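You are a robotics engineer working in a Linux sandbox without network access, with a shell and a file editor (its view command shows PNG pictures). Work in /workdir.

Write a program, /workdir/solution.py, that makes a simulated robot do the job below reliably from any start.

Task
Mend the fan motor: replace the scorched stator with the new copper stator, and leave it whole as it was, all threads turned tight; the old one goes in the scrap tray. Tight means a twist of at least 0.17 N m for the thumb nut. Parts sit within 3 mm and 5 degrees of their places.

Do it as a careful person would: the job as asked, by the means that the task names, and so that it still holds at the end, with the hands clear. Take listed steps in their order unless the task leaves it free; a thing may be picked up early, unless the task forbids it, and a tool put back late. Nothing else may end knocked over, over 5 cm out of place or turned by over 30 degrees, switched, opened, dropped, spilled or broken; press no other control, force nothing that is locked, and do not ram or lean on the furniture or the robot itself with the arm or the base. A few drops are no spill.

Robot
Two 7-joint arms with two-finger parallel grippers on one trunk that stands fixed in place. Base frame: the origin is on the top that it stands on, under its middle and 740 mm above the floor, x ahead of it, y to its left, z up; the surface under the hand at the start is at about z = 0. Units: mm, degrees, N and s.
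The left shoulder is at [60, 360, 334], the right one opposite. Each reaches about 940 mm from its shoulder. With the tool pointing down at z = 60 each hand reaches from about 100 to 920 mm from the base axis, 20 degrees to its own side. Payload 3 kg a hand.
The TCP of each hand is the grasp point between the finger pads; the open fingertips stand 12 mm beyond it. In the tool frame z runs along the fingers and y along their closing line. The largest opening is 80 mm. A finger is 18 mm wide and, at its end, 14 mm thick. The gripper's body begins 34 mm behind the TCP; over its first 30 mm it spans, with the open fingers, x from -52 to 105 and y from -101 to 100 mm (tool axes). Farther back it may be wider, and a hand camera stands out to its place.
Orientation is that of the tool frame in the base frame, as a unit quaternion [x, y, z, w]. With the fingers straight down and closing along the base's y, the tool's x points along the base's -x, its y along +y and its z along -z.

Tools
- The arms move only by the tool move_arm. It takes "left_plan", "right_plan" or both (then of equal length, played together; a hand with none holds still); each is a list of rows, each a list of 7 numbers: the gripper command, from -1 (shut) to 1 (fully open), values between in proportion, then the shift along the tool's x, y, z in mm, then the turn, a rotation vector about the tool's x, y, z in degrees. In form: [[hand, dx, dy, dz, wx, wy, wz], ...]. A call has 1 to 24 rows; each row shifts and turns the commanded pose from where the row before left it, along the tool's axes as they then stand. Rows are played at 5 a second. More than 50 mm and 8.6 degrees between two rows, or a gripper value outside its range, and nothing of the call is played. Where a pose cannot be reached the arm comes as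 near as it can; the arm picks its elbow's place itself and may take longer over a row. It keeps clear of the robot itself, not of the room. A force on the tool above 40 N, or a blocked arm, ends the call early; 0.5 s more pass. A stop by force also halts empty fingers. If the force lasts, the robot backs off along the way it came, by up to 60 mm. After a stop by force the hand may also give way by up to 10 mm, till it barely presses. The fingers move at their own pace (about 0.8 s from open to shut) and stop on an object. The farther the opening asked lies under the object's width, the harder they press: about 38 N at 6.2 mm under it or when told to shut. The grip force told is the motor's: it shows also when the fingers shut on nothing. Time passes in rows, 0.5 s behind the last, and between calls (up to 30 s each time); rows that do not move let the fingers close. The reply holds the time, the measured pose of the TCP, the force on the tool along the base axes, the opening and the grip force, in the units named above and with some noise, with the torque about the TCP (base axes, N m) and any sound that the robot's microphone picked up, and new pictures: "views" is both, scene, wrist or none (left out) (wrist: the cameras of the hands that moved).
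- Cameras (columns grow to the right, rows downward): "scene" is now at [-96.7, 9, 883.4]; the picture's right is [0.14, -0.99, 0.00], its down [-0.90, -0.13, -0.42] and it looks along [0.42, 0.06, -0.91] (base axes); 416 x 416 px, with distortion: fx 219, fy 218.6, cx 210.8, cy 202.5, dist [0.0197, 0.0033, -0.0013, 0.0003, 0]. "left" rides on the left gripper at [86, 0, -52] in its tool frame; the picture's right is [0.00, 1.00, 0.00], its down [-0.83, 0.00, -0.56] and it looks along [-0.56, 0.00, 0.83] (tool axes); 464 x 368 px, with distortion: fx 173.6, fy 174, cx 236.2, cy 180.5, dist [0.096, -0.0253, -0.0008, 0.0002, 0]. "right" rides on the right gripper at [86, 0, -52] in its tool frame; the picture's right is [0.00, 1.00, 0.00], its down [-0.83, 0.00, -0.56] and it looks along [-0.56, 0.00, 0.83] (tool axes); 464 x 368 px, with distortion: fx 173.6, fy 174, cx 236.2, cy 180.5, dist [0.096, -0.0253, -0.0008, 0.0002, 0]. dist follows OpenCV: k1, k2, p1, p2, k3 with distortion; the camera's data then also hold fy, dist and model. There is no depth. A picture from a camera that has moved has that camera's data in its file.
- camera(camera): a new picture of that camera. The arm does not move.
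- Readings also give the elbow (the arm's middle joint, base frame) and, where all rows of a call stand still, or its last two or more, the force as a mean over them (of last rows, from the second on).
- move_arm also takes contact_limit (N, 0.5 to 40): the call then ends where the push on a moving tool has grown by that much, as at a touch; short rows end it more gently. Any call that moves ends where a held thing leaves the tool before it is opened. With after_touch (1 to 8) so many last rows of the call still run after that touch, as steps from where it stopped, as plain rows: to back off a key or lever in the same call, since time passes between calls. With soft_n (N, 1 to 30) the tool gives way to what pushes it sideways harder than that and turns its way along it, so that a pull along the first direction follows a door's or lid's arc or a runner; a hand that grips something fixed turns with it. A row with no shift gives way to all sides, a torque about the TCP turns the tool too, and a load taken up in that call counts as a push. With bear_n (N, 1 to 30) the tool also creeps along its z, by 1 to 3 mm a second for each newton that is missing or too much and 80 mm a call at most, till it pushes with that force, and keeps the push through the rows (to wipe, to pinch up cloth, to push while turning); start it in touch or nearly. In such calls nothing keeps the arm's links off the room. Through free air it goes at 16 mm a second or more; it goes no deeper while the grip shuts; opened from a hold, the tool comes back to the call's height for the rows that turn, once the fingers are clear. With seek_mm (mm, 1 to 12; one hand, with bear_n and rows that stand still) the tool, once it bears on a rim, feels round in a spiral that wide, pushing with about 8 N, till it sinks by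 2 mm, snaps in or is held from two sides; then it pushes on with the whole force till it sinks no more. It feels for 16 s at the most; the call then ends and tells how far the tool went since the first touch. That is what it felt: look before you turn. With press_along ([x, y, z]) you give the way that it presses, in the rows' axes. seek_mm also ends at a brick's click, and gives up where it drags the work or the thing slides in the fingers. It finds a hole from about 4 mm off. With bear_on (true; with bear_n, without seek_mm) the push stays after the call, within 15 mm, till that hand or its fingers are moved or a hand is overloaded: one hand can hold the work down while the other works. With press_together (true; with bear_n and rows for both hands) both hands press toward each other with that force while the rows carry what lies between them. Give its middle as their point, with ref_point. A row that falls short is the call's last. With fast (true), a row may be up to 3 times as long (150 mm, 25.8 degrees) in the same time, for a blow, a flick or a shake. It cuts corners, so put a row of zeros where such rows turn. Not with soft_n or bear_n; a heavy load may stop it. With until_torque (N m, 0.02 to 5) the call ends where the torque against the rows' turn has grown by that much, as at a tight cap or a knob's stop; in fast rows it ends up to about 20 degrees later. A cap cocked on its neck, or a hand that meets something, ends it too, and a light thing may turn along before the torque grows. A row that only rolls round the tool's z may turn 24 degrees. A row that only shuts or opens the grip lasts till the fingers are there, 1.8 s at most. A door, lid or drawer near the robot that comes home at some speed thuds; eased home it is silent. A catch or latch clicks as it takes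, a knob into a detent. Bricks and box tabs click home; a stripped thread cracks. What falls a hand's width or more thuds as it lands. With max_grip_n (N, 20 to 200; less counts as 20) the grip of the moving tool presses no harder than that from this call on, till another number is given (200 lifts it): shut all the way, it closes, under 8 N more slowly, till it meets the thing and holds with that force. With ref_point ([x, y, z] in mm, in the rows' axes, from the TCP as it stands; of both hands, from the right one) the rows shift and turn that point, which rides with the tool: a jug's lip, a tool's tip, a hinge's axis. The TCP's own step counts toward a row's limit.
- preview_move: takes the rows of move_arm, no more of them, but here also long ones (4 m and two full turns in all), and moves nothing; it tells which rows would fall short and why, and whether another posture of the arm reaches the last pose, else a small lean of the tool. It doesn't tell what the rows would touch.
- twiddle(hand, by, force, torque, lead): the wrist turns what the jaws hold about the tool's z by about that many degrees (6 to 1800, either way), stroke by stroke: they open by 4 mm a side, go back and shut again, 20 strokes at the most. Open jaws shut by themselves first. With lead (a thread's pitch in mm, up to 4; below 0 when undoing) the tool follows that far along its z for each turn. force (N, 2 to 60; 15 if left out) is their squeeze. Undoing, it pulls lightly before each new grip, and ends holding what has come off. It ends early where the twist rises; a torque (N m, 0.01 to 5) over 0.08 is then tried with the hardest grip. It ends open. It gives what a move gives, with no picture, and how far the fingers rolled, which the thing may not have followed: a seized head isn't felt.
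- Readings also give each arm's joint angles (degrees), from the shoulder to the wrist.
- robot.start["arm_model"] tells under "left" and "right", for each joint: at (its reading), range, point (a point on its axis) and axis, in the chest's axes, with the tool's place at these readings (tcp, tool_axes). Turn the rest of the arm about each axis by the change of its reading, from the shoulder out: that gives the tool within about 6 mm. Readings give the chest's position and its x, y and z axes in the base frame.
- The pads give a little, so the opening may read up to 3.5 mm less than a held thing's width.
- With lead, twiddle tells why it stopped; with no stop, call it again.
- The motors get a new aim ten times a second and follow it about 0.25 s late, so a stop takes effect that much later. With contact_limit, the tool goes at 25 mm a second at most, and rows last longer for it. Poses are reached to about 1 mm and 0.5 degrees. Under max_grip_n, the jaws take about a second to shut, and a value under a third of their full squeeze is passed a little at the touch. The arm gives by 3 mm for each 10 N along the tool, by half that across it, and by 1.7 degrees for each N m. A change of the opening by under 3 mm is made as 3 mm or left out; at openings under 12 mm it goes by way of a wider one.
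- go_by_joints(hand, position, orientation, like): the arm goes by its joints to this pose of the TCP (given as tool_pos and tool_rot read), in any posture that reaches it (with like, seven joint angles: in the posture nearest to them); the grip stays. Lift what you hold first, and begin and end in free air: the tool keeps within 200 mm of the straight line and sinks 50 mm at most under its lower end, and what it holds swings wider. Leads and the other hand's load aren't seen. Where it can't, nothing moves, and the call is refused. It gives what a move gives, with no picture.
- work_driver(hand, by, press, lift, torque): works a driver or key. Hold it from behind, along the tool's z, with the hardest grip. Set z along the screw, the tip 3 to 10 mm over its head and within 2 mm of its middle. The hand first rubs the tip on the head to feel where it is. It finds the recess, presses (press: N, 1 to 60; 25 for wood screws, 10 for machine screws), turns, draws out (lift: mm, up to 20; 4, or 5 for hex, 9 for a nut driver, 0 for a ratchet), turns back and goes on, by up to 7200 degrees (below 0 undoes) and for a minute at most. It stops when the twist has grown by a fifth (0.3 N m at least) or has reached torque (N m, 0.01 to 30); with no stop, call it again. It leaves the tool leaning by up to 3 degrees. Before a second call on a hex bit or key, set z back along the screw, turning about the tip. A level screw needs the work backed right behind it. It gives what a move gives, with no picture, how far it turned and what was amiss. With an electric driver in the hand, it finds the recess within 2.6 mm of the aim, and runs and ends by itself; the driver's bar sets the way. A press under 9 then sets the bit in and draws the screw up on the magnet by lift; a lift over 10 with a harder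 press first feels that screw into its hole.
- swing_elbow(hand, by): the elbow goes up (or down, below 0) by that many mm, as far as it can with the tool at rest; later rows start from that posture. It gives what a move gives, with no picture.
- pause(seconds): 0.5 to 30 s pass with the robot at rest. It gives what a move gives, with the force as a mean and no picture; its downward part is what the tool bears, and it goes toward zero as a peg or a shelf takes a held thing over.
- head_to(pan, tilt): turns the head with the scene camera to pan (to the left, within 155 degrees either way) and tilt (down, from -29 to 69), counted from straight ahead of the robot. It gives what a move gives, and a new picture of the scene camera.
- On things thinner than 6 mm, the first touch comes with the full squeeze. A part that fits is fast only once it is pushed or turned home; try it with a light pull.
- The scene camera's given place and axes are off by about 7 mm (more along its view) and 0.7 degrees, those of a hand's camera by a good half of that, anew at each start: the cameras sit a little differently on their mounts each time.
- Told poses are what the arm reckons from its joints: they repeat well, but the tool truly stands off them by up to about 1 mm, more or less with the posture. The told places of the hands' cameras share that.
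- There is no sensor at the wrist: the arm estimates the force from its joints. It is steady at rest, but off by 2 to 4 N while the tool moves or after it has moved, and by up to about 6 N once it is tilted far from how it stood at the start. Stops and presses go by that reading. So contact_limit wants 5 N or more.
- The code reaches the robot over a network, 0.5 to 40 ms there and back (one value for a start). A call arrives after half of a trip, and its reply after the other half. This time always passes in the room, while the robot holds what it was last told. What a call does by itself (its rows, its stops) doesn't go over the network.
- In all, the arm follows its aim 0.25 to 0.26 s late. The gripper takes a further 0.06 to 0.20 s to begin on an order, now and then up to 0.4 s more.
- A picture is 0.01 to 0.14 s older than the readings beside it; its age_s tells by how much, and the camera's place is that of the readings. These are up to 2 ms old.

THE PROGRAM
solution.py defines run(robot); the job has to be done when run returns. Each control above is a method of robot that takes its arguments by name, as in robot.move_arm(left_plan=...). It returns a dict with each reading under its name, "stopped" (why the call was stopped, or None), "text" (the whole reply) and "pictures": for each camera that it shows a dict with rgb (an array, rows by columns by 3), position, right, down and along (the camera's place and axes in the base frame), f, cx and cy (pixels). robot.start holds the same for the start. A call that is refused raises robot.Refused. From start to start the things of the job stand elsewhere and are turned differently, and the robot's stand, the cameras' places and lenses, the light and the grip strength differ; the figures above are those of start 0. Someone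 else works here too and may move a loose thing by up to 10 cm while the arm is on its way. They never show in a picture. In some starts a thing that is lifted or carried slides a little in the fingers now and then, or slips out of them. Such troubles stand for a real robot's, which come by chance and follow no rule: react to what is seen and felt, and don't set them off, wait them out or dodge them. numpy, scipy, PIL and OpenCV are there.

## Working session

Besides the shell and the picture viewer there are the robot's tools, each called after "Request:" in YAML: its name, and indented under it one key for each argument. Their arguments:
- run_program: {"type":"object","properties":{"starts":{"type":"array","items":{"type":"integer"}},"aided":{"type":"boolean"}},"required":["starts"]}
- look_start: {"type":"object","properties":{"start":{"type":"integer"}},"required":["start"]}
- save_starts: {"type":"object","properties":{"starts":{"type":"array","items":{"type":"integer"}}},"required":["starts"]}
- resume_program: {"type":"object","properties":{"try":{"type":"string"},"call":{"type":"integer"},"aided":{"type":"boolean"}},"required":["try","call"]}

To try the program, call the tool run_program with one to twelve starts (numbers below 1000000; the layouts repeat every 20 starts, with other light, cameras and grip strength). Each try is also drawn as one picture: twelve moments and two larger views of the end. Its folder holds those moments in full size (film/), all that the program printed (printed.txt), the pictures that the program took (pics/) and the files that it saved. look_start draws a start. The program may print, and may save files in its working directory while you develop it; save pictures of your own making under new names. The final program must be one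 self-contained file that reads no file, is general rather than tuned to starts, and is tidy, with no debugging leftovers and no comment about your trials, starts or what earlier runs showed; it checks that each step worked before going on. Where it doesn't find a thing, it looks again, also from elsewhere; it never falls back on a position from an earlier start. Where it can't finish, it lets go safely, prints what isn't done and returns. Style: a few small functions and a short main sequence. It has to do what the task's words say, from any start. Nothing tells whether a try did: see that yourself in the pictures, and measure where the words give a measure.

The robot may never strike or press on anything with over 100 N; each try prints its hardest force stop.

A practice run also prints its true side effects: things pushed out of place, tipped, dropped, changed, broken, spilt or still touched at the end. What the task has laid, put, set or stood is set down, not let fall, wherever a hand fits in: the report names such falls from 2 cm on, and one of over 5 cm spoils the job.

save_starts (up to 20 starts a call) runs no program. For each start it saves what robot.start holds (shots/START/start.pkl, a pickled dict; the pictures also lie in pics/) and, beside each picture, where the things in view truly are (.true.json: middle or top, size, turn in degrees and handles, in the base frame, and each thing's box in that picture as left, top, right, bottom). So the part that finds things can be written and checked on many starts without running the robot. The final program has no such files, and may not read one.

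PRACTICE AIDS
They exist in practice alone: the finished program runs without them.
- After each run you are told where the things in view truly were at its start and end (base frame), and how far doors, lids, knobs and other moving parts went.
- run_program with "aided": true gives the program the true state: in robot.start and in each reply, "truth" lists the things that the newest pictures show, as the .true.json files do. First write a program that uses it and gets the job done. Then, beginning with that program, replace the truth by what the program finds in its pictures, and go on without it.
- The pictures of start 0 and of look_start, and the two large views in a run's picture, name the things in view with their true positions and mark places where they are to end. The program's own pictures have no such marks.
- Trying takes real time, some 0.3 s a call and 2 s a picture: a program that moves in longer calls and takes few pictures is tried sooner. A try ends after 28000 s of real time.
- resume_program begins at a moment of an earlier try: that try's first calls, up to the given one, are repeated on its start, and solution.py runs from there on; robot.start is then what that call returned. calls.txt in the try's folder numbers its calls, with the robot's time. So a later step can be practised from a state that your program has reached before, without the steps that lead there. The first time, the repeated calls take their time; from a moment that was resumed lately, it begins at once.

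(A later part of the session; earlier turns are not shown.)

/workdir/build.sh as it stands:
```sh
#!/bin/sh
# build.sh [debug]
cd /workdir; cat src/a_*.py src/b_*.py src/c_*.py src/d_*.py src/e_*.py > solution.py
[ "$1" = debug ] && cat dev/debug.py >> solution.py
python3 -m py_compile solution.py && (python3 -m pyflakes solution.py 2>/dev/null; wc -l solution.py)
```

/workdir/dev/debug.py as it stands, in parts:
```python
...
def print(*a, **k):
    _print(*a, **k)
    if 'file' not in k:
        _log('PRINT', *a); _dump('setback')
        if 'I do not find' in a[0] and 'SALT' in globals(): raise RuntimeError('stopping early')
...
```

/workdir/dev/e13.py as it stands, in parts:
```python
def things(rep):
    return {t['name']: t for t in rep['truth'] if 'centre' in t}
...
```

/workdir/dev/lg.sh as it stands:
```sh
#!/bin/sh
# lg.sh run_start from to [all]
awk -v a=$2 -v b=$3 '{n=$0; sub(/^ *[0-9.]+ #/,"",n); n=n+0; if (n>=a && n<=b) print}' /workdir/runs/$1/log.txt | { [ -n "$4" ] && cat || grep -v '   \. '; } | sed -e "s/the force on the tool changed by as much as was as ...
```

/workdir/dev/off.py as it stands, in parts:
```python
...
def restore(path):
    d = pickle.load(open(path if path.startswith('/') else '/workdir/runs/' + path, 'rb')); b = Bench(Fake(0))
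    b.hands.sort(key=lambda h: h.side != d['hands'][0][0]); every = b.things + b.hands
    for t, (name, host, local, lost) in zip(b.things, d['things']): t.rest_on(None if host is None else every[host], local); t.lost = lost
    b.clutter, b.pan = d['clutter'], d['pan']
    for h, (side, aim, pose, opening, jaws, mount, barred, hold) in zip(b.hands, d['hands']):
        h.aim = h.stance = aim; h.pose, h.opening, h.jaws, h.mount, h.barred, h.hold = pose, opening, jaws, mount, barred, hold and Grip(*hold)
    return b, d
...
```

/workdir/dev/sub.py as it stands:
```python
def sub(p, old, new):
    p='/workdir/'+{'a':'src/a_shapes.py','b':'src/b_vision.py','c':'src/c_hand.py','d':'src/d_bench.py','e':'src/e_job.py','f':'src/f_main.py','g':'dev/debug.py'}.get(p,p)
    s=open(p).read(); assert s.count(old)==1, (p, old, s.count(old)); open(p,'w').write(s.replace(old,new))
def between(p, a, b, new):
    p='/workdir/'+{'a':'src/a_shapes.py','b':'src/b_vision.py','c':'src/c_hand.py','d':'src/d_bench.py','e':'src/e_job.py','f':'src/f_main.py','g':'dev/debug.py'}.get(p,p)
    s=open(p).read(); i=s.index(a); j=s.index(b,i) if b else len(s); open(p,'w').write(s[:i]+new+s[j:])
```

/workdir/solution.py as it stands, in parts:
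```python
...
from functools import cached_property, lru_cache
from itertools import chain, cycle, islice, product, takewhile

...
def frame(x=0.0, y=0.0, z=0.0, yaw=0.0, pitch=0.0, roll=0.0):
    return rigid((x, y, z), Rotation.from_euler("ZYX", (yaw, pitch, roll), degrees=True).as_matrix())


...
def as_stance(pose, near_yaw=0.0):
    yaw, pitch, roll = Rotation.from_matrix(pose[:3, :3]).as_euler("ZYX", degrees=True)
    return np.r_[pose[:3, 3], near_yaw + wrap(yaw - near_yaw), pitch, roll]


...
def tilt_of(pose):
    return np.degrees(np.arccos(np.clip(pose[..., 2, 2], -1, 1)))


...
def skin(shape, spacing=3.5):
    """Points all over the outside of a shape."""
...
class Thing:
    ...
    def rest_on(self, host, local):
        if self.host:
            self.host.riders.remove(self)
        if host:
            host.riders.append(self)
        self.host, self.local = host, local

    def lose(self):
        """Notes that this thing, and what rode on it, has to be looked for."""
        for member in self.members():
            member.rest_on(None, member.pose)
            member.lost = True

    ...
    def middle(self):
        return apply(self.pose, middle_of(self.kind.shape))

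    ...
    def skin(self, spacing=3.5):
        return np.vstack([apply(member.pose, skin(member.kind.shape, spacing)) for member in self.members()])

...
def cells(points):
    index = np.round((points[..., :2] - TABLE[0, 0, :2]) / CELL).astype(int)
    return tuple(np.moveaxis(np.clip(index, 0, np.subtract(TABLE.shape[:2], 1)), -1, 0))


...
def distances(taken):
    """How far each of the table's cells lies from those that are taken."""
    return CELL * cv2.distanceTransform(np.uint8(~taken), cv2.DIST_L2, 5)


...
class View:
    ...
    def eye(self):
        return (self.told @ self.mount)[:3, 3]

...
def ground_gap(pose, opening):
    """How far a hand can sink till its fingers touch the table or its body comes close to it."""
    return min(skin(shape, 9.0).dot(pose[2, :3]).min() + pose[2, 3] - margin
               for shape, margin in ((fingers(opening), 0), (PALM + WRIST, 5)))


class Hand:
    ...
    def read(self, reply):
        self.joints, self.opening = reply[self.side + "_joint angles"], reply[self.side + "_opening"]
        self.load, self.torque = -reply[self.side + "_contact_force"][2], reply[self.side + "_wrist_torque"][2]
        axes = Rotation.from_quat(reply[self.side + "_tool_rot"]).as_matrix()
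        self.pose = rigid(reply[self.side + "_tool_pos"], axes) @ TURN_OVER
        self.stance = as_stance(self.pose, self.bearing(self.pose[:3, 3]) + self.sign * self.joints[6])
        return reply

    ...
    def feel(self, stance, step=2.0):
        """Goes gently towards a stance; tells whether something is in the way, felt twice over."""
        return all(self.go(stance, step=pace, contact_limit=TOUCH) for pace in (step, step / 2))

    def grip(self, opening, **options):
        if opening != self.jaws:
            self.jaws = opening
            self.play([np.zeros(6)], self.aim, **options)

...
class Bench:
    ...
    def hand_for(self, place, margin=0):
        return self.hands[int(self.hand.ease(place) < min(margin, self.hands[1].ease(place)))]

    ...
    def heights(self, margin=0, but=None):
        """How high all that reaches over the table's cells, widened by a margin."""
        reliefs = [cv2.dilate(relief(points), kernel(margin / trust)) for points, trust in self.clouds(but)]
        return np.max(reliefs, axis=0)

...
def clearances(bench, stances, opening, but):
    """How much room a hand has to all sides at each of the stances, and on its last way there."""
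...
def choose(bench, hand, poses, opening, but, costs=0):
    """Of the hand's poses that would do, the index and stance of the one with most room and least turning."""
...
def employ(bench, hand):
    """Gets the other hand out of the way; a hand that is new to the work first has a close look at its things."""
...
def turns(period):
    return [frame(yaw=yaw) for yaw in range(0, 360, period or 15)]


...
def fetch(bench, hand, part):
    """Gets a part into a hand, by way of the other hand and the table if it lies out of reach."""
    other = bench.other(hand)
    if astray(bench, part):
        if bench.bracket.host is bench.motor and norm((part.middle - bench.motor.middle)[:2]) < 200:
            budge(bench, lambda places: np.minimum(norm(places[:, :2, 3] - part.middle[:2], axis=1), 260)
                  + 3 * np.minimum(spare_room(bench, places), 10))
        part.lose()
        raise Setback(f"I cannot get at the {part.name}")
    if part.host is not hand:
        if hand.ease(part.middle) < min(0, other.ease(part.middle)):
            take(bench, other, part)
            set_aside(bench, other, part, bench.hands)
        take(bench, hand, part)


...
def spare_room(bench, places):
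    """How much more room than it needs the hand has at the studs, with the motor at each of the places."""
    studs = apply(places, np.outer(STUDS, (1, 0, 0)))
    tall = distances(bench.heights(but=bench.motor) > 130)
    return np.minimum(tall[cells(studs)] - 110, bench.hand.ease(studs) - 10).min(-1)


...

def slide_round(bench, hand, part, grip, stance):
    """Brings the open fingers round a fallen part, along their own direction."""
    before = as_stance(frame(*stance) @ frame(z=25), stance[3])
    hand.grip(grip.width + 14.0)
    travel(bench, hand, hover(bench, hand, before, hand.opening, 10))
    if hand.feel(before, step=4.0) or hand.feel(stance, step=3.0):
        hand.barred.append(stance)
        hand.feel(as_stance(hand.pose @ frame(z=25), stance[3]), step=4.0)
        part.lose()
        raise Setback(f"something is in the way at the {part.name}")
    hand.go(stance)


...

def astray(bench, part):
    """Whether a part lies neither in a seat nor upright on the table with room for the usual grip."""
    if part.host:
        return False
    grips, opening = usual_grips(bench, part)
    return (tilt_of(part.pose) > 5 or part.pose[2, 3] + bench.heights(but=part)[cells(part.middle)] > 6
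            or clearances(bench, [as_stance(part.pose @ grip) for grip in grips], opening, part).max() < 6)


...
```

```bash
cd /workdir && python3 - <<'EOF'
import sys; sys.path.insert(0,'dev')
from sub import *
sub('e', '''                  + 3 * np.minimum(spare_room(bench, places), 10))
        part.lose()
''', '''                  + 3 * np.minimum(spare_room(bench, places), 10))
        else:
            shove(bench, part)
        part.lose()
''')
sub('e', '''def slide_round(bench, hand, part, grip, stance):
    """Brings the open fingers round a fallen part, along their own direction."""
    before = as_stance(frame(*stance) @ frame(z=25), stance[3])
    hand.grip(grip.width + 14.0)
''', '''def slide_in(bench, hand, part, opening, stance):
    """Brings the fingers to a fallen part, along their own direction."""
    before = as_stance(frame(*stance) @ frame(z=25), stance[3])
    hand.grip(opening)
''')
sub('e', 'slide_round(bench, hand, part, grip, stance)', 'slide_in(bench, hand, part, grip.width + 14.0, stance)')
sub('e', '''def astray(bench, part):''', '''def pushes(bench, part):
    """The ways to push a part over the table: the hand's pose behind it, the shift, and the room that it gains."""
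    room, points = distances(bench.heights(but=part) > 1), part.skin()
    for way in (turn[:3, 0] for turn in turns(0)):
        gains = [room[cells(points + length * way)].min() for length in (20, 40, 60)]
        behind = part.middle - way * (((part.middle - points) @ way).max() + 24)
        for yaw, pitch in product(range(0, 360, 20), (0, -20, 20, -40, 40) if min(gains) > 0 else ()):
            pose = frame(*behind[:2], 0, yaw, pitch)
            yield frame(z=max(4, points[:, 2].max() - 36) - ground_gap(pose, 4)) @ pose, 70 * way, gains[-1]


def shove(bench, part):
    """Pushes a part that no grip fits, with the fingertips, to where it has more room."""
    hand, options = employ(bench, bench.hand_for(part.middle)), list(pushes(bench, part))
    ends = [as_stance(frame(*shift) @ pose) for pose, shift, _ in options]
    if options and (room := clearances(bench, ends, 4, part)).max() > 5:
        poses, shifts, gains = zip(*compress(options, room > 5))
        index, stance = choose(bench, hand, poses, 4, None, 0.2 * tilt_of(np.array(poses)) - np.array(gains))
        slide_in(bench, hand, part, 4.0, stance)
        hand.feel(stance + np.r_[shifts[index], 0, 0, 0], step=4.0)
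        hand.feel(as_stance(frame(*-0.1 * shifts[index]) @ hand.pose @ frame(z=50), stance[3]), step=4.0)


def astray(bench, part):''')
sub('a', 'import chain, cycle,', 'import chain, compress, cycle,')
EOF
cat > dev/resume.sh <<'EOF'
#!/bin/sh
# resume.sh PICKLE SKIP : a debug build that begins from a saved state (both hands empty), leaving out SKIP steps
cd /workdir; ./build.sh debug
python3 - "$1" "$2" >> solution.py <<'PY'
import sys, base64, zlib
print("STATE = %r\n_skip = [%s]" % (base64.b64encode(zlib.compress(open('/workdir/runs/' + sys.argv[1], 'rb').read())), sys.argv[2]))
print('''
def survey(b):
    import base64, zlib, pickle
    d = pickle.loads(zlib.decompress(base64.b64decode(STATE)))
    b.hands.sort(key=lambda h: h.side != d['hands'][0][0]); every = b.things + b.hands
    for t, (name, host, local, lost) in zip(b.things, d['things']): t.rest_on(None if host is None else every[host], local); t.lost = lost
    b.clutter, b.pan = d['clutter'], d['pan']
    for h, (side, aim, pose, opening, jaws, mount, barred, hold) in zip(b.hands, d['hands']):
        h.jaws, h.mount, h.calibrated = jaws, mount, not np.allclose(mount, np.eye(4))
_persist = persist
def persist(step, bench, *a):
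    _skip[0] -= 1
    if _skip[0] < 0: return _persist(step, bench, *a)
''')
PY
python3 -m py_compile solution.py
EOF
chmod +x dev/resume.sh; cat > /tmp/t2.py <<'EOF'
import sys, glob; sys.path.insert(0, '/workdir/dev')
from off import *
for p in sorted(glob.glob('/workdir/runs/0[45]*_start*/nogrip*.pkl')):
    try: b, d = restore(p)
    except Exception as e: print(p, 'ERR'); continue
    part = b.things[d['part']]; t = time.time()
    hand, options = b.hand_for(part.middle), list(pushes(b, part))
    ends = [as_stance(frame(*shift) @ pose) for pose, shift, _ in options]
    out = None
    if options and (room := clearances(b, ends, 4, part)).max() > 5:
        poses, shifts, gains = zip(*compress(options, room > 5))
        try:
            i, st = choose(b, hand, poses, 4, None, 0.2 * tilt_of(np.array(poses)) - np.array(gains)); out = st.round(), shifts[i].round(), gains[i]
        except Setback as s: out = s
    print(p[14:], part.name, part.middle.round(), 'tilt %.0f' % tilt_of(part.pose), len(options), out, '%.0fs' % (time.time() - t))
EOF
python3 /tmp/t2.py; cat /tmp/x60.out
```

```text
041_start69/nogrip_0282.pkl thumb nut [ 495. -196.    7.] tilt 180 1350 (array([ 530., -187.,   50.,   80.,  -40.,    0.]), array([-68., -18.,   0.]), np.float32(43.937996)) 4s
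043_start90/nogrip_0120.pkl thumb nut [215. 130.   6.] tilt 0 1080 (array([224.,  95.,  50., 200., -40.,   0.]), array([-18.,  68.,   0.]), np.float32(47.937996)) 3s
050_start224/nogrip_0123.pkl thumb nut [444.  63.   5.] tilt 0 540 None 2s
050_start226/nogrip_0654.pkl bracket [494. 196.  10.] tilt 102 0 None 0s
050_start230/nogrip_0526.pkl collar [277.   9.   8.] tilt 90 1170 the right hand has no room at [277. -25.] 3s
050_start231/nogrip_0654.pkl thumb nut [ 376. -119.    7.] tilt 0 450 the right hand has no room at [ 411. -129.] 1s
050_start234/nogrip_0175.pkl thumb nut [311. 145.  11.] tilt 90 1080 (array([347., 136.,  50., 120., -40.,   0.]), array([-68.,  18.,   0.]), np.float32(52.725594)) 4s
051_start233/nogrip_0488.pkl new stator [ 344. -496.   19.] tilt 0 0 None 0s
051_start236/nogrip_0362.pkl thumb nut [ 587. -120.    1.] tilt 0 1710 (array([596., -86.,  50.,  20., -40.,   0.]), array([-18., -68.,   0.]), np.float32(64.0)) 5s
051_start236/nogrip_0375.pkl thumb nut [ 588. -121.    6.] tilt 180 1710 (array([597., -86.,  50.,  20., -40.,   0.]), array([-18., -68.,   0.]), np.float32(64.0)) 5s
051_start237/nogrip_0454.pkl new stator [460. -66.  27.] tilt 90 720 (array([512., -66.,  66.,  80., -40.,   0.]), array([-70.,   0.,   0.]), np.float32(16.7876)) 2s
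051_start237/nogrip_0467.pkl new stator [461. -66.  28.] tilt 90 810 (array([513., -66.,  66.,  80., -40.,   0.]), array([-70.,   0.,   0.]), np.float32(16.7876)) 2s
051_start237/nogrip_0481.pkl new stator [461. -66.  28.] tilt 90 810 (array([513., -66.,  66.,  80., -40.,   0.]), array([-70.,   0.,   0.]), np.float32(16.7876)) 3s
051_start237/nogrip_0494.pkl new stator [461. -66.  28.] tilt 90 810 (array([513., -66.,  66.,  80., -40.,   0.]), array([-70.,   0.,   0.]), np.float32(16.7876)) 3s
```

```bash
cd /workdir && python3 - <<'EOF'
import sys; sys.path.insert(0,'dev')
from sub import *
sub('e', '''            pose = frame(*behind[:2], 0, yaw, pitch)
            yield frame(z=max(4, points[:, 2].max() - 36) - ground_gap(pose, 4)) @ pose, 70 * way, gains[-1]
''', '''            pose = frame(*behind[:2], max(17, points[:, 2].max() - 26), yaw, pitch)
            if ground_gap(pose, 4) > 1:
                yield pose, 70 * way, gains[-1]
''')
EOF
python3 /tmp/t2.py; cat /tmp/x60.out
```

```text
041_start69/nogrip_0282.pkl thumb nut [ 495. -196.    7.] tilt 180 1080 the right hand has no room at [ 530. -206.] 3s
043_start90/nogrip_0120.pkl thumb nut [215. 130.   6.] tilt 0 864 the right hand has no room at [179. 130.] 3s
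050_start224/nogrip_0123.pkl thumb nut [444.  63.   5.] tilt 0 432 None 2s
050_start226/nogrip_0654.pkl bracket [494. 196.  10.] tilt 102 0 None 0s
050_start230/nogrip_0526.pkl collar [277.   9.   8.] tilt 90 936 the right hand has no room at [277. -25.] 3s
050_start231/nogrip_0654.pkl thumb nut [ 376. -119.    7.] tilt 0 360 the right hand has no room at [ 411. -129.] 1s
050_start234/nogrip_0175.pkl thumb nut [311. 145.  11.] tilt 90 864 the right hand has no room at [320. 112.] 3s
051_start233/nogrip_0488.pkl new stator [ 344. -496.   19.] tilt 0 0 None 0s
051_start236/nogrip_0362.pkl thumb nut [ 587. -120.    1.] tilt 0 1368 the right hand has no room at [ 587. -156.] 4s
051_start236/nogrip_0375.pkl thumb nut [ 588. -121.    6.] tilt 180 1368 the right hand has no room at [ 588. -157.] 4s
051_start237/nogrip_0454.pkl new stator [460. -66.  27.] tilt 90 576 the right hand has no room at [512. -66.] 2s
051_start237/nogrip_0467.pkl new stator [461. -66.  28.] tilt 90 648 the right hand has no room at [513. -66.] 2s
051_start237/nogrip_0481.pkl new stator [461. -66.  28.] tilt 90 648 the right hand has no room at [513. -66.] 2s
051_start237/nogrip_0494.pkl new stator [461. -66.  28.] tilt 90 648 the right hand has no room at [513. -66.] 2s
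```

```bash
cd /workdir && cat > /tmp/t3.py <<'EOF'
import sys, glob; sys.path.insert(0, '/workdir/dev')
from off import *
for p in ('051_start237/nogrip_0494.pkl', '051_start236/nogrip_0375.pkl', '043_start90/nogrip_0120.pkl'):
    b, d = restore(p); part = b.things[d['part']]; options = list(pushes(b, part))
    ends = clearances(b, [as_stance(frame(*shift) @ pose) for pose, shift, _ in options], 4, part)
    st = [as_stance(o[0]) for o in options]
    r0, r1 = clearances(b, st, 4, part), clearances(b, st, 4, None)
    print(p, len(options), (ends > 5).sum(), (r0 > 2.5).sum(), (r1 > 2.5).sum(), ((ends > 5) & (r0 > 2.5)).sum(), ((ends > 5) & (r1 > 2.5)).sum(), part.lost, part.host)
    print([(st[i].round().tolist(), r1[i].round()) for i in np.flatnonzero((ends > 5) & (r0 > 2.5))[::20][:6]])
EOF
python3 /tmp/t3.py
```

```text
051_start237/nogrip_0494.pkl 648 83 24 7 2 0 False None
[([425.0, -31.0, 30.0, 60.0, -20.0, 0.0], np.float64(0.0))]
051_start236/nogrip_0375.pkl 1368 112 62 57 2 2 False None
[([588.0, -157.0, 17.0, -140.0, 40.0, 0.0], np.float64(4.0))]
043_start90/nogrip_0120.pkl 864 66 0 0 0 0 False None
[]
```

```bash
cd /workdir && python3 - <<'EOF'
import sys; sys.path.insert(0,'dev')
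from sub import *
between('e', 'def pushes(bench, part):', 'def shove(', '''def pushes(bench, part):
    """The ways to push a part over the table: the hand's pose behind it, the shift, and the room that it gains."""
    room, points = distances(bench.heights(but=part) > 1), part.skin()
    for way, gap in product((turn[:3, 0] for turn in turns(0)), (20, 45)):
        gains = [room[cells(points + length * way)].min() for length in (15, 30, 45)]
        behind = part.middle - way * (((part.middle - points) @ way).max() + gap)
        for yaw, pitch in product(range(0, 360, 15), (0, -20, 20, 40) if min(gains) > 0 else ()):
            pose = frame(*behind[:2], max(17, points[:, 2].max() - 26), yaw, pitch)
            if ground_gap(pose, 4) > 1:
                yield pose, (gap + 30) * way, gains[-1]


''')
EOF
python3 /tmp/t2.py; cat /tmp/x60.out
```

```text
041_start69/nogrip_0282.pkl thumb nut [ 495. -196.    7.] tilt 180 3072 the right hand has no room at [ 526. -188.] 7s
043_start90/nogrip_0120.pkl thumb nut [215. 130.   6.] tilt 0 2304 the right hand has no room at [184. 122.] 5s
050_start224/nogrip_0123.pkl thumb nut [444.  63.   5.] tilt 0 1536 None 5s
050_start226/nogrip_0654.pkl bracket [494. 196.  10.] tilt 102 0 None 0s
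050_start230/nogrip_0526.pkl collar [277.   9.   8.] tilt 90 2496 the right hand has no room at [285. -20.] 6s
050_start231/nogrip_0654.pkl thumb nut [ 376. -119.    7.] tilt 0 0 None 0s
050_start234/nogrip_0175.pkl thumb nut [311. 145.  11.] tilt 90 2112 (array([325.,  92.,  17., 180.,   0.,   0.]), array([-19.,  72.,   0.]), np.float32(12.0)) 6s
051_start233/nogrip_0488.pkl new stator [ 344. -496.   19.] tilt 0 0 None 0s
051_start236/nogrip_0362.pkl thumb nut [ 587. -120.    1.] tilt 0 4608 (array([587., -89.,  17., 210.,  40.,   0.]), array([ -0., -50.,   0.]), np.float32(48.0)) 11s
051_start236/nogrip_0375.pkl thumb nut [ 588. -121.    6.] tilt 180 4608 the right hand has no room at [ 588. -153.] 11s
051_start237/nogrip_0454.pkl new stator [460. -66.  27.] tilt 90 1920 (array([402., -33.,  29.,  45., -20.,  -0.]), array([ 65., -38.,   0.]), np.float32(16.0)) 5s
051_start237/nogrip_0467.pkl new stator [461. -66.  28.] tilt 90 1920 (array([404., -33.,  30.,  45., -20.,  -0.]), array([ 65., -38.,   0.]), np.float32(16.0)) 5s
051_start237/nogrip_0481.pkl new stator [461. -66.  28.] tilt 90 1920 (array([404., -33.,  30.,  45., -20.,  -0.]), array([ 65., -38.,   0.]), np.float32(16.0)) 5s
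051_start237/nogrip_0494.pkl new stator [461. -66.  28.] tilt 90 1920 (array([404., -33.,  30.,  45., -20.,  -0.]), array([ 65., -38.,   0.]), np.float32(16.0)) 5s
```

```bash
cd /workdir && dev/resume.sh 051_start237/setback_0454.pkl 5; cat /tmp/x60.out; pgrep -f x60.py | wc -l
```

```text
1880 solution.py
3
```

Request:
resume_program:
  try: "051_start237"
  call: 454
  aided: true

```text
start 237: the program ran to its end; ended at 1266 s after 83 calls; force stops 0; side effects: none; picture: runs/052_start237/film.png
truly, at the start (base frame, mm): motor base middle [317.0, 25.0, 52.0], turned -149.0 degrees; copper stator middle [161.0, -117.0, 20.0], turned -32.0 degrees; bearing bracket middle [317.0, 25.0, 82.0], turned -149.0 degrees; thumb nut middle [358.0, 50.0, 101.0], turned -149.0 degrees; thumb nut middle [276.0, 0.0, 101.0], turned -149.0 degrees; scorched stator middle [317.0, 25.0, 47.0], turned -149.0 degrees; scrap top [290.0, -170.0, 4.0], turned -90.0 degrees; fan motor leaflet middle [588.0, 162.0, 133.0], turned -97.0 degrees; primary coil middle [340.0, -405.0, 14.0], turned -90.0 degrees; rotor block middle [360.0, 270.0, 10.0], turned -90.0 degrees; scrap tray middle [290.0, -170.0, 11.0], turned -90.0 degrees; iron yoke middle [430.0, -540.0, 12.0], turned -90.0 degrees; fibre spacer middle [342.0, -498.0, 20.0], turned -90.0 degrees; primary coil middle [250.0, -405.0, 14.0], turned -90.0 degrees
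truly, at the end (base frame, mm): motor base middle [317.0, 25.0, 52.0], turned -149.0 degrees; copper stator middle [492.0, -78.0, 28.0], turned -112.0 degrees; rotor middle [359.0, 270.0, 55.0], turned -150.0 degrees; bearing bracket middle [199.0, 128.0, 25.0], turned -135.0 degrees; thumb nut middle [303.0, 180.0, 7.0], turned 21.0 degrees; thumb nut middle [389.0, -124.0, 7.0], turned -82.0 degrees; scorched stator middle [291.0, -171.0, 24.0], turned -165.0 degrees; scrap top [290.0, -170.0, 4.0], turned -90.0 degrees
Trying again: I cannot get at the new stator.
Trying again: I cannot get at the new stator.
Trying again: I cannot get at the new stator.
Giving up: I cannot get at the new stator. Not done: fit the new stator; fit the rotor; fit the collar; fit the bracket; screw a thumb nut on tight; screw a thumb nut on tight; put the motor back in its place.
```

```bash
cd /workdir && W=170 dev/lg.sh 052_start237 0 1000 | grep -v 'spot\|locate'; W=130 dev/lg.sh 052_start237 12 24 all; cat /tmp/x60.out
```

```text
 0.0 #0 STEP install ['new stator' 'motor' 27.0 180] cpu 0
 0.0 #0 LOST new stator at [-65.0 134.0 27.0]
 976.8 #15 FOUND new stator None [-77.0 152.0 27.0] tilt 90 fit 0.50 err [-0.3 -0.2 -0.2] yaw 0.3 tilt 90
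 976.8 #15 NOGRIP new stator
1027.1 #25 PRINT Trying again: I cannot get at the new stator.
1051.8 #36 LOST new stator at [-86.0 169.0 27.0]
1102.9 #54 FOUND new stator None [-96.0 179.0 27.0] tilt 90 fit 0.54 err [-0.2 0.1 -0.3] yaw 0.2 tilt 90
1102.9 #54 NOGRIP new stator
1102.9 #54 PRINT Trying again: I cannot get at the new stator.
1139.5 #57 LOST new stator at [-108.0 194.0 27.0]
1162.8 #67 FOUND new stator None [-95.0 177.0 28.0] tilt 90 fit 0.52 err [-1.1 0.6 0.1] yaw 0.1 tilt 90
1162.8 #67 NOGRIP new stator
1162.8 #67 PRINT Trying again: I cannot get at the new stator.
1201.7 #70 LOST new stator at [-84.0 162.0 28.0]
1225.7 #80 FOUND new stator None [-96.0 179.0 28.0] tilt 90 fit 0.54 err [-0.3 0.1 -0. ] yaw 0.1 tilt 90
1225.7 #80 NOGRIP new stator
1225.7 #80 PRINT Giving up: I cannot get at the new stator. Not done: fit the new stator; fit the rotor; fit the collar; fit the bracket; screw a thumb nut on tight; scre
1265.9 #83 END cpu 134
 972.8 #12 r move 5 [390.7 -28.4 219.3 -158.4 -0.0 -0.5] o 80.1 F [-0.2 -1.1 -1.2] Tz -0.14 q [9 -4 35 141 4 42 -160] 
 974.5 #13 r go_b 0 {'hand': 'right'} [391.3 -28.7 220.3 -158.4 0.1 0.1] o 80.1 F [-0.9 0.3 0.1] Tz 0.06 q [40 -4 4 141 0 42 -156]
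 976.1 #14 r move 5 [390.7 -27.4 149.5 -158.4 0.1 0.1] o 80.1 F [-2.3 -0.8 0.1] Tz 0.13 q [40 5 4 143 -1 31 -155] 
 976.8 #15 r move 1 pic [390.8 -27.4 149.6 -158.4 0.1 0.1] o 80.1 F [-2.3 -0.7 0.1] Tz 0.13 q [40 5 4 143 -1 31 -155] 
 976.8 #15 locate new stator 4 70 None [478.5 -75.2 27.8 -116.8 -0.0 90.0] fit 0.50 err [-0.3 -0.2 -0.2] yaw 0.2 tilt 90
 976.8 #15 locate new stator 4 25 None [478.5 -75.2 27.8 -116.7 0.0 90.0] fit 0.50 err [-0.3 -0.2 -0.2] yaw 0.3 tilt 90
 976.8 #15 FOUND new stator None [-77.0 152.0 27.0] tilt 90 fit 0.50 err [-0.3 -0.2 -0.2] yaw 0.3 tilt 90
 976.8 #15 NOGRIP new stator
1006.8 #17 r move 1 [390.7 -27.4 149.5 -159.0 -0.1 -0.2] o 3.3 F [-0.4 0.2 -0.9] Tz -0.01 q [40 5 4 143 0 31 -155] 
1012.4 #18 r move 24 [397.7 -38.8 149.8 44.6 -19.9 0.3] o 3.3 F [-1.4 0.1 0.8] Tz -0.09 q [49 3 -4 155 11 0 -10] 
1013.7 #19 r move 4 [397.4 -39.4 62.5 44.7 -19.8 0.3] o 3.3 F [-0.8 -0.9 0.6] Tz -0.02 q [34 21 12 152 18 -13 -18] 
1014.8 #20 r move 3 cl [397.2 -39.1 53.3 44.7 -19.9 0.3] o 3.3 F [-2.0 -3.0 0.0] Tz 0.04 q [34 23 12 151 18 -15 -18] 
1017.2 #21 r move 9 cl [403.3 -33.2 29.5 44.7 -19.8 0.3] o 3.3 F [-2.3 -1.5 -1.3] Tz -0.16 q [34 28 12 148 17 -17 -18] 
1017.9 #22 r move 1 [403.3 -33.3 29.6 44.9 -19.9 -0.2] o 3.3 F [-0.5 -2.0 -1.3] Tz -0.07 q [36 28 11 148 18 -17 -18] 
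1020.2 #23 r move 19 cl [425.9 -46.0 29.9 44.9 -19.9 -0.2] o 3.3 F [-2.6 0.5 -1.0] Tz -0.1 q [31 28 11 147 15 -16 -19] ["stopped i
1024.0 #24 r move 24 cl [451.2 -59.7 29.8 44.6 -20.4 0.2] o 3.3 F [-1.9 0.7 -0.3] Tz -0.15 q [25 29 13 145 11 -15 -20] ["stopped i
145 cases; 130 ok
BAD 050_start223/loc25_0396.pkl  collar     fit 0.47 err [ 0.4 -2.9 -4.8] tilt 78/74
BAD 050_start226/loc25_0491.pkl  bracket    fit 0.22 err [427.9 -40.1   0.3] tilt 90/90
BAD 050_start226/loc25_0509.pkl  bracket    fit 0.22 err [425.9 -33.2   2.8] tilt 90/90
BAD 050_start226/loc25_0528.pkl  bracket    fit 0.27 err [426.8 -84.2   2.5] tilt 90/90
BAD 050_start226/loc25_0552.pkl  bracket    fit 0.31 err [426.6 -13.6   0.2] tilt 90/90
BAD 050_start226/loc25_0594.pkl  bracket    fit 0.31 err [426.8 -57.2  -1. ] tilt 90/90
BAD 050_start226/loc25_0627.pkl  bracket    fit 0.28 err [427.3  -8.9   0.4] tilt 90/90
BAD 050_start226/loc25_0654.pkl  bracket    fit 0.28 err [426.8 -10.3   2. ] tilt 90/90
BAD 050_start226/loc25_0684.pkl  bracket    fit 0.27 err [427.1  37.7  -0.3] tilt 90/90
BAD 050_start228/loc25_0435.pkl  collar     fit 0.79 err [-0.8 -0.5 -2. ] tilt 0/180
BAD 050_start230/loc25_0261.pkl  rotor      fit 0.35 err [-84.6  12.5  46.1] tilt 13/114
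BAD 050_start230/loc25_0714.pkl  collar     fit 0.82 err [-0.5 -1.6 -1.3] tilt 0/180
BAD 051_start231/loc25_0320.pkl  bracket    fit 0.54 err [ 4.5  0.3 -2.8] tilt 79/90
BAD 051_start235/loc25_0358.pkl  collar     fit 0.79 err [ 0.7  0.8 -1.8] tilt 0/180
BAD 051_start237/loc25_0433.pkl  new stator fit 0.21 err [-170.2 -103.9   -7.1] tilt 0/90
```

```bash
cd /workdir && python3 - <<'EOF'
import sys; sys.path.insert(0,'dev')
from sub import *
between('e', 'def pushes(bench, part):', 'def astray(', '')
sub('e', '''        else:
            shove(bench, part)
''', '')
sub('e', '''def slide_in(bench, hand, part, opening, stance):
    """Brings the fingers to a fallen part, along their own direction."""
    before = as_stance(frame(*stance) @ frame(z=25), stance[3])
    hand.grip(opening)
''', '''def slide_round(bench, hand, part, grip, stance):
    """Brings the open fingers round a fallen part, along their own direction."""
    before = as_stance(frame(*stance) @ frame(z=25), stance[3])
    hand.grip(grip.width + 14.0)
''')
sub('e', 'slide_in(bench, hand, part, grip.width + 14.0, stance)', 'slide_round(bench, hand, part, grip, stance)')
sub('a', 'import chain, compress, cycle,', 'import chain, cycle,')
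EOF
./build.sh debug; cp -r src src_v053; diff -r src_v048 src | grep -c '^[<>]'
```

```text
1854 solution.py
74
```

Request:
run_program:
  starts: [240,241,242,243,244,245,246,247,248,249,250,259]
  aided: true

```text
start 240: the program ran to its end; ended at 928 s after 591 calls; force stops 0; side effects: none; picture: runs/053_start240/film.png
truly, at the start (base frame, mm): motor base middle [255.0, 141.0, 52.0], turned -132.0 degrees; copper stator middle [314.0, -30.0, 20.0], turned 19.0 degrees; bearing bracket middle [255.0, 141.0, 82.0], turned -132.0 degrees; thumb nut middle [287.0, 176.0, 101.0], turned -132.0 degrees; thumb nut middle [223.0, 105.0, 101.0], turned -132.0 degrees; scorched stator middle [255.0, 141.0, 47.0], turned -132.0 degrees; scrap top [290.0, -170.0, 4.0], turned -90.0 degrees; fan motor leaflet middle [558.0, 180.0, 133.0], turned -100.0 degrees; rotor block middle [360.0, 270.0, 10.0], turned -90.0 degrees; scrap tray middle [290.0, -170.0, 11.0], turned -90.0 degrees
truly, at the end (base frame, mm): motor base middle [255.0, 139.0, 52.0], turned -132.0 degrees; copper stator middle [255.0, 139.0, 47.0], turned -42.0 degrees; rotor middle [255.0, 139.0, 71.0], turned -87.0 degrees; bearing bracket middle [254.0, 140.0, 82.0], turned -132.0 degrees; thumb nut middle [287.0, 175.0, 101.0], turned -5.0 degrees; thumb nut middle [223.0, 103.0, 101.0], turned 45.0 degrees; scorched stator middle [292.0, -170.0, 24.0], turned -45.0 degrees; scrap top [290.0, -170.0, 4.0], turned -90.0 degrees
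Trying again: the bracket slipped out of the fingers.

start 241: the program ran to its end; ended at 1073 s after 626 calls; force stops 0; side effects: none; picture: runs/053_start241/film.png
truly, at the start (base frame, mm): motor base middle [325.0, -93.0, 52.0], turned -94.0 degrees; copper stator middle [164.0, -1.0, 20.0], turned 153.0 degrees; bearing bracket middle [325.0, -93.0, 82.0], turned -94.0 degrees; thumb nut middle [329.0, -45.0, 101.0], turned -94.0 degrees; thumb nut middle [322.0, -141.0, 101.0], turned -94.0 degrees; scorched stator middle [325.0, -93.0, 47.0], turned -94.0 degrees; scrap top [170.0, -135.0, 4.0], turned -50.0 degrees; fan motor leaflet middle [562.0, 2.0, 133.0], turned -88.0 degrees; iron yoke middle [380.0, -540.0, 12.0], turned -90.0 degrees; transformer leaflet middle [569.0, -750.0, 133.0], turned -90.0 degrees; fibre spacer middle [292.0, -498.0, 20.0], turned -90.0 degrees; fibre spacer middle [292.0, -582.0, 20.0], turned -90.0 degrees; primary coil middle [290.0, -405.0, 14.0], turned -90.0 degrees; spacer board middle [250.0, -540.0, 9.0], turned -90.0 degrees
truly, at the end (base frame, mm): motor base middle [324.0, -92.0, 52.0], turned -96.0 degrees; copper stator middle [324.0, -92.0, 47.0], turned 174.0 degrees; rotor middle [324.0, -92.0, 71.0], turned -96.0 degrees; bearing bracket middle [324.0, -92.0, 82.0], turned -96.0 degrees; thumb nut middle [329.0, -44.0, 101.0], turned 152.0 degrees; thumb nut middle [319.0, -140.0, 101.0], turned 168.0 degrees; scorched stator middle [170.0, -132.0, 24.0], turned -95.0 degrees; scrap top [170.0, -135.0, 4.0], turned -50.0 degrees
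Trying again: the bracket slipped out of the fingers.

start 242: the program ran to its end; ended at 891 s after 556 calls; force stops 0; side effects: none; picture: runs/053_start242/film.png
truly, at the start (base frame, mm): motor base middle [329.0, 26.0, 52.0], turned -60.0 degrees; copper stator middle [203.0, -127.0, 20.0], turned 124.0 degrees; rotor middle [329.0, 26.0, 71.0], turned -60.0 degrees; bearing bracket middle [329.0, 26.0, 82.0], turned -60.0 degrees; thumb nut middle [305.0, 67.0, 101.0], turned -60.0 degrees; thumb nut middle [353.0, -16.0, 101.0], turned -60.0 degrees; scorched stator middle [329.0, 26.0, 47.0], turned -60.0 degrees; scrap top [240.0, -270.0, 4.0], turned -90.0 degrees; fan motor leaflet middle [526.0, -65.0, 133.0], turned -87.0 degrees; rotor block middle [310.0, 170.0, 10.0], turned -90.0 degrees; primary coil middle [290.0, -505.0, 14.0], turned -90.0 degrees
truly, at the end (base frame, mm): motor base middle [327.0, 23.0, 52.0], turned -61.0 degrees; copper stator middle [327.0, 22.0, 47.0], turned -151.0 degrees; rotor middle [327.0, 23.0, 71.0], turned -62.0 degrees; bearing bracket middle [327.0, 22.0, 82.0], turned -61.0 degrees; thumb nut middle [303.0, 65.0, 101.0], turned 123.0 degrees; thumb nut middle [350.0, -19.0, 101.0], turned -119.0 degrees; scorched stator middle [240.0, -270.0, 24.0], turned -120.0 degrees; scrap top [240.0, -270.0, 4.0], turned -90.0 degrees

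start 243: the program ran to its end; ended at 984 s after 597 calls; force stops 0; side effects: none; picture: runs/053_start243/film.png
truly, at the start (base frame, mm): motor base middle [328.0, 31.0, 52.0], turned -117.0 degrees; copper stator middle [190.0, 109.0, 20.0], turned -106.0 degrees; rotor middle [328.0, 31.0, 71.0], turned -117.0 degrees; bearing bracket middle [328.0, 31.0, 82.0], turned -117.0 degrees; thumb nut middle [350.0, 74.0, 101.0], turned -117.0 degrees; thumb nut middle [306.0, -11.0, 101.0], turned -117.0 degrees; scorched stator middle [328.0, 31.0, 47.0], turned -117.0 degrees; scrap top [112.0, -154.0, 4.0], turned -42.0 degrees; fan motor leaflet middle [534.0, 99.0, 133.0], turned -91.0 degrees; rotor block middle [310.0, 220.0, 10.0], turned -90.0 degrees
truly, at the end (base frame, mm): motor base middle [327.0, 31.0, 52.0], turned -118.0 degrees; copper stator middle [326.0, 31.0, 47.0], turned -118.0 degrees; rotor middle [327.0, 31.0, 71.0], turned -118.0 degrees; bearing bracket middle [327.0, 32.0, 82.0], turned -118.0 degrees; thumb nut middle [349.0, 74.0, 101.0], turned 147.0 degrees; thumb nut middle [304.0, -11.0, 101.0], turned 149.0 degrees; scorched stator middle [112.0, -153.0, 24.0], turned -146.0 degrees; scrap top [112.0, -154.0, 4.0], turned -42.0 degrees
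Trying again: the new stator slipped out of the fingers.

start 244: the program ran to its end; ended at 911 s after 586 calls; force stops 0; side effects: none; picture: runs/053_start244/film.png
truly, at the start (base frame, mm): motor base middle [350.0, 82.0, 52.0], turned -113.0 degrees; copper stator middle [195.0, 81.0, 20.0], turned -16.0 degrees; bearing bracket middle [350.0, 82.0, 82.0], turned -113.0 degrees; thumb nut middle [369.0, 126.0, 101.0], turned -113.0 degrees; thumb nut middle [331.0, 38.0, 101.0], turned -113.0 degrees; scorched stator middle [350.0, 82.0, 47.0], turned -113.0 degrees; scrap top [187.0, -114.0, 4.0], turned 146.0 degrees; fan motor leaflet middle [556.0, 171.0, 133.0], turned -87.0 degrees; rotor block middle [360.0, 270.0, 10.0], turned -90.0 degrees
truly, at the end (base frame, mm): motor base middle [348.0, 81.0, 52.0], turned -114.0 degrees; copper stator middle [347.0, 81.0, 47.0], turned -24.0 degrees; rotor middle [348.0, 81.0, 71.0], turned -114.0 degrees; bearing bracket middle [347.0, 80.0, 82.0], turned -114.0 degrees; thumb nut middle [368.0, 125.0, 101.0], turned -118.0 degrees; thumb nut middle [328.0, 37.0, 101.0], turned 29.0 degrees; scorched stator middle [187.0, -112.0, 24.0], turned -109.0 degrees; scrap top [187.0, -114.0, 4.0], turned 146.0 degrees

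start 245: the program ran to its end; ended at 838 s after 542 calls; force stops 0; side effects: none; picture: runs/053_start245/film.png
truly, at the start (base frame, mm): motor base middle [150.0, 51.0, 52.0], turned -80.0 degrees; copper stator middle [298.0, -19.0, 20.0], turned 18.0 degrees; bearing bracket middle [150.0, 51.0, 82.0], turned -80.0 degrees; thumb nut middle [141.0, 98.0, 101.0], turned -80.0 degrees; thumb nut middle [158.0, 3.0, 101.0], turned -80.0 degrees; scorched stator middle [150.0, 51.0, 47.0], turned -80.0 degrees; scrap top [290.0, -170.0, 4.0], turned -90.0 degrees; fan motor leaflet middle [579.0, 51.0, 133.0], turned -91.0 degrees; rotor block middle [360.0, 270.0, 10.0], turned -90.0 degrees; primary coil middle [340.0, -405.0, 14.0], turned -90.0 degrees; scrap tray middle [290.0, -170.0, 11.0], turned -90.0 degrees; fibre spacer middle [342.0, -498.0, 20.0], turned -90.0 degrees; iron yoke middle [430.0, -540.0, 12.0], turned -90.0 degrees
truly, at the end (base frame, mm): motor base middle [148.0, 51.0, 52.0], turned -80.0 degrees; copper stator middle [148.0, 51.0, 47.0], turned 10.0 degrees; rotor middle [148.0, 51.0, 71.0], turned -80.0 degrees; bearing bracket middle [148.0, 51.0, 82.0], turned -80.0 degrees; thumb nut middle [139.0, 98.0, 101.0], turned -30.0 degrees; thumb nut middle [156.0, 4.0, 101.0], turned 171.0 degrees; scorched stator middle [291.0, -171.0, 24.0], turned -30.0 degrees; scrap top [290.0, -170.0, 4.0], turned -90.0 degrees

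start 246: the program ran to its end; ended at 906 s after 591 calls; force stops 0; side effects: none; picture: runs/053_start246/film.png
truly, at the start (base frame, mm): motor base middle [321.0, 120.0, 52.0], turned -59.0 degrees; copper stator middle [328.0, -43.0, 20.0], turned 142.0 degrees; rotor middle [321.0, 120.0, 71.0], turned -59.0 degrees; bearing bracket middle [321.0, 120.0, 82.0], turned -59.0 degrees; thumb nut middle [297.0, 161.0, 101.0], turned -59.0 degrees; thumb nut middle [346.0, 78.0, 101.0], turned -59.0 degrees; scorched stator middle [321.0, 120.0, 47.0], turned -59.0 degrees; scrap top [290.0, -170.0, 4.0], turned -90.0 degrees; fan motor leaflet middle [579.0, 121.0, 133.0], turned -90.0 degrees; rotor block middle [360.0, 270.0, 10.0], turned -90.0 degrees; scrap tray middle [290.0, -170.0, 11.0], turned -90.0 degrees
truly, at the end (base frame, mm): motor base middle [321.0, 119.0, 52.0], turned -58.0 degrees; copper stator middle [322.0, 119.0, 47.0], turned -148.0 degrees; rotor middle [321.0, 119.0, 71.0], turned -58.0 degrees; bearing bracket middle [321.0, 119.0, 82.0], turned -58.0 degrees; thumb nut middle [296.0, 160.0, 101.0], turned -87.0 degrees; thumb nut middle [346.0, 78.0, 101.0], turned -58.0 degrees; scorched stator middle [290.0, -169.0, 24.0], turned -60.0 degrees; scrap top [290.0, -170.0, 4.0], turned -90.0 degrees

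start 247: the program ran to its end; ended at 925 s after 575 calls; force stops 0; side effects: none; picture: runs/053_start247/film.png
truly, at the start (base frame, mm): motor base middle [188.0, 138.0, 52.0], turned -115.0 degrees; copper stator middle [295.0, -67.0, 20.0], turned -169.0 degrees; bearing bracket middle [188.0, 138.0, 82.0], turned -115.0 degrees; thumb nut middle [208.0, 182.0, 101.0], turned -115.0 degrees; thumb nut middle [168.0, 95.0, 101.0], turned -115.0 degrees; scorched stator middle [188.0, 138.0, 47.0], turned -115.0 degrees; scrap top [152.0, -163.0, 4.0], turned -132.0 degrees; fan motor leaflet middle [570.0, -41.0, 133.0], turned -99.0 degrees; rotor block middle [360.0, 170.0, 10.0], turned -90.0 degrees
truly, at the end (base frame, mm): motor base middle [191.0, 137.0, 52.0], turned -116.0 degrees; copper stator middle [191.0, 137.0, 47.0], turned 154.0 degrees; rotor middle [191.0, 137.0, 71.0], turned -116.0 degrees; bearing bracket middle [190.0, 137.0, 82.0], turned -116.0 degrees; thumb nut middle [212.0, 180.0, 101.0], turned -37.0 degrees; thumb nut middle [170.0, 94.0, 101.0], turned -68.0 degrees; scorched stator middle [152.0, -162.0, 24.0], turned -132.0 degrees; scrap top [152.0, -163.0, 4.0], turned -132.0 degrees

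start 248: the program ran to its end; ended at 829 s after 527 calls; force stops 1, the hardest at 40 N; side effects: none; picture: runs/053_start248/film.png
truly, at the start (base frame, mm): motor base middle [180.0, 77.0, 52.0], turned -97.0 degrees; copper stator middle [393.0, -25.0, 20.0], turned 146.0 degrees; bearing bracket middle [180.0, 77.0, 82.0], turned -97.0 degrees; thumb nut middle [186.0, 125.0, 101.0], turned -97.0 degrees; thumb nut middle [174.0, 30.0, 101.0], turned -97.0 degrees; scorched stator middle [180.0, 77.0, 47.0], turned -97.0 degrees; scrap top [261.0, -87.0, 4.0], turned -23.0 degrees; fan motor leaflet middle [623.0, -6.0, 133.0], turned -93.0 degrees; rotor block middle [360.0, 270.0, 10.0], turned -90.0 degrees; scrap tray middle [261.0, -87.0, 11.0], turned -23.0 degrees
truly, at the end (base frame, mm): motor base middle [180.0, 76.0, 52.0], turned -97.0 degrees; copper stator middle [181.0, 75.0, 47.0], turned 173.0 degrees; rotor middle [180.0, 75.0, 71.0], turned -97.0 degrees; bearing bracket middle [181.0, 75.0, 82.0], turned -97.0 degrees; thumb nut middle [186.0, 123.0, 101.0], turned -95.0 degrees; thumb nut middle [174.0, 28.0, 101.0], turned 157.0 degrees; scorched stator middle [262.0, -88.0, 24.0], turned -98.0 degrees; scrap top [261.0, -87.0, 4.0], turned -23.0 degrees

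start 249: the program ran to its end; ended at 996 s after 603 calls; force stops 0; side effects: none; picture: runs/053_start249/film.png
truly, at the start (base frame, mm): motor base middle [326.0, -11.0, 52.0], turned -86.0 degrees; copper stator middle [160.0, -42.0, 20.0], turned -56.0 degrees; rotor middle [326.0, -11.0, 71.0], turned -86.0 degrees; bearing bracket middle [326.0, -11.0, 82.0], turned -86.0 degrees; thumb nut middle [323.0, 37.0, 101.0], turned -86.0 degrees; thumb nut middle [330.0, -58.0, 101.0], turned -86.0 degrees; scorched stator middle [326.0, -11.0, 47.0], turned -86.0 degrees; scrap top [240.0, -220.0, 4.0], turned -90.0 degrees; fan motor leaflet middle [558.0, 38.0, 133.0], turned -93.0 degrees; scrap tray middle [240.0, -220.0, 11.0], turned -90.0 degrees; primary coil middle [290.0, -455.0, 14.0], turned -90.0 degrees; rotor block middle [310.0, 220.0, 10.0], turned -90.0 degrees
truly, at the end (base frame, mm): motor base middle [323.0, -11.0, 52.0], turned -86.0 degrees; copper stator middle [323.0, -11.0, 47.0], turned -86.0 degrees; rotor middle [323.0, -11.0, 71.0], turned -86.0 degrees; bearing bracket middle [323.0, -11.0, 82.0], turned -86.0 degrees; thumb nut middle [319.0, 37.0, 101.0], turned -144.0 degrees; thumb nut middle [326.0, -59.0, 101.0], turned -41.0 degrees; scorched stator middle [239.0, -220.0, 24.0], turned -90.0 degrees; scrap top [240.0, -220.0, 4.0], turned -90.0 degrees
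Trying again: the thumb nut slipped out of the fingers.

start 250: the program ran to its end; ended at 987 s after 583 calls; force stops 0; side effects: none; picture: runs/053_start250/film.png
truly, at the start (base frame, mm): motor base middle [166.0, 67.0, 52.0], turned -113.0 degrees; copper stator middle [324.0, 26.0, 20.0], turned -29.0 degrees; bearing bracket middle [166.0, 67.0, 82.0], turned -113.0 degrees; thumb nut middle [185.0, 111.0, 101.0], turned -113.0 degrees; scorched stator middle [166.0, 67.0, 47.0], turned -113.0 degrees; scrap top [290.0, -170.0, 4.0], turned -90.0 degrees; fan motor leaflet middle [542.0, 160.0, 133.0], turned -100.0 degrees; rotor block middle [360.0, 270.0, 10.0], turned -90.0 degrees
truly, at the end (base frame, mm): motor base middle [164.0, 66.0, 52.0], turned -114.0 degrees; copper stator middle [163.0, 66.0, 47.0], turned -24.0 degrees; rotor middle [164.0, 66.0, 71.0], turned -114.0 degrees; bearing bracket middle [163.0, 67.0, 82.0], turned -114.0 degrees; thumb nut middle [183.0, 110.0, 101.0], turned -68.0 degrees; thumb nut middle [145.0, 22.0, 101.0], turned -107.0 degrees; scorched stator middle [291.0, -170.0, 24.0], turned -15.0 degrees; scrap top [290.0, -170.0, 4.0], turned -90.0 degrees
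Trying again: the new stator is not where it was.

start 259: the program ran to its end; ended at 989 s after 594 calls; force stops 1, the hardest at 40 N; side effects: none; picture: runs/053_start259/film.png
truly, at the start (base frame, mm): motor base middle [47.0, 167.0, 52.0], turned -19.0 degrees; copper stator middle [144.0, 1.0, 20.0], turned -136.0 degrees; bearing bracket middle [47.0, 167.0, 82.0], turned -19.0 degrees; thumb nut middle [2.0, 183.0, 101.0], turned -19.0 degrees; thumb nut middle [92.0, 152.0, 101.0], turned -19.0 degrees; scorched stator middle [47.0, 167.0, 47.0], turned -19.0 degrees; scrap top [240.0, -120.0, 4.0], turned -90.0 degrees; fan motor leaflet middle [502.0, 158.0, 133.0], turned -88.0 degrees; scrap tray middle [240.0, -120.0, 11.0], turned -90.0 degrees; rotor block middle [310.0, 320.0, 10.0], turned -90.0 degrees
truly, at the end (base frame, mm): motor base middle [70.0, 162.0, 52.0], turned -27.0 degrees; copper stator middle [70.0, 162.0, 47.0], turned -117.0 degrees; rotor middle [70.0, 162.0, 71.0], turned -28.0 degrees; bearing bracket middle [71.0, 162.0, 82.0], turned -27.0 degrees; thumb nut middle [27.0, 183.0, 101.0], turned -158.0 degrees; thumb nut middle [112.0, 140.0, 101.0], turned -154.0 degrees; scorched stator middle [240.0, -118.0, 24.0], turned -30.0 degrees; scrap top [240.0, -120.0, 4.0], turned -90.0 degrees
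```

```bash
cd /workdir && for s in 248 259; do n=$(grep -n 'force on the tool \(was\|exceed\|rose\|passed\|went\)\|above 40\|over 40' runs/053_start$s/log.txt | head -3); echo "$n" | cut -c1-330; done; grep -h 'stopped in' runs/053_start248/log.txt runs/053_start259/log.txt | sed 's/.*stopped in row [0-9]* (\w* hand): //' | cut -c1-60 | sort | uniq -c
```

```text
349: 468.0 #284    . r move 4 {'bear_n': 10, 'seek_mm': 4} [176.4, 68.0, 53.9, 83.0, 0.0, -1.1] o 55.9 F [0.7, 1.6, -2.5] Tz -0.01 q [90, 18, -12, 146, 11, 15, -15] ['the right tool went since the first touch: [-3.8, -0.5, 0.3]', 'stopped in row 4 (right hand): the force on the tool passed its limit at 40 N (the readings are fro
403: 582.4 #331    . r move 4 {'bear_n': 10, 'seek_mm': 4} [267.4, 115.3, 53.3, 153.8, 0.1, -0.0] o 55.9 F [-0.6, 0.5, -3.6] Tz 0.17 q [57, 25, 7, 132, -8, 22, -81] ['the right tool went since the first touch: [-1.3, -1.1, -0.1]', 'stopped in row 4 (right hand): the force on the tool passed its limit at 40 N (the readings are fr
      1 it sank and bears again, or is held from two sides; the comm
     48 the force on the tool changed by as much as was asked; the c
      2 the force on the tool passed its limit at 40 N (the readings
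     13 the torque grew by the amount asked; the commanded pose is n
```

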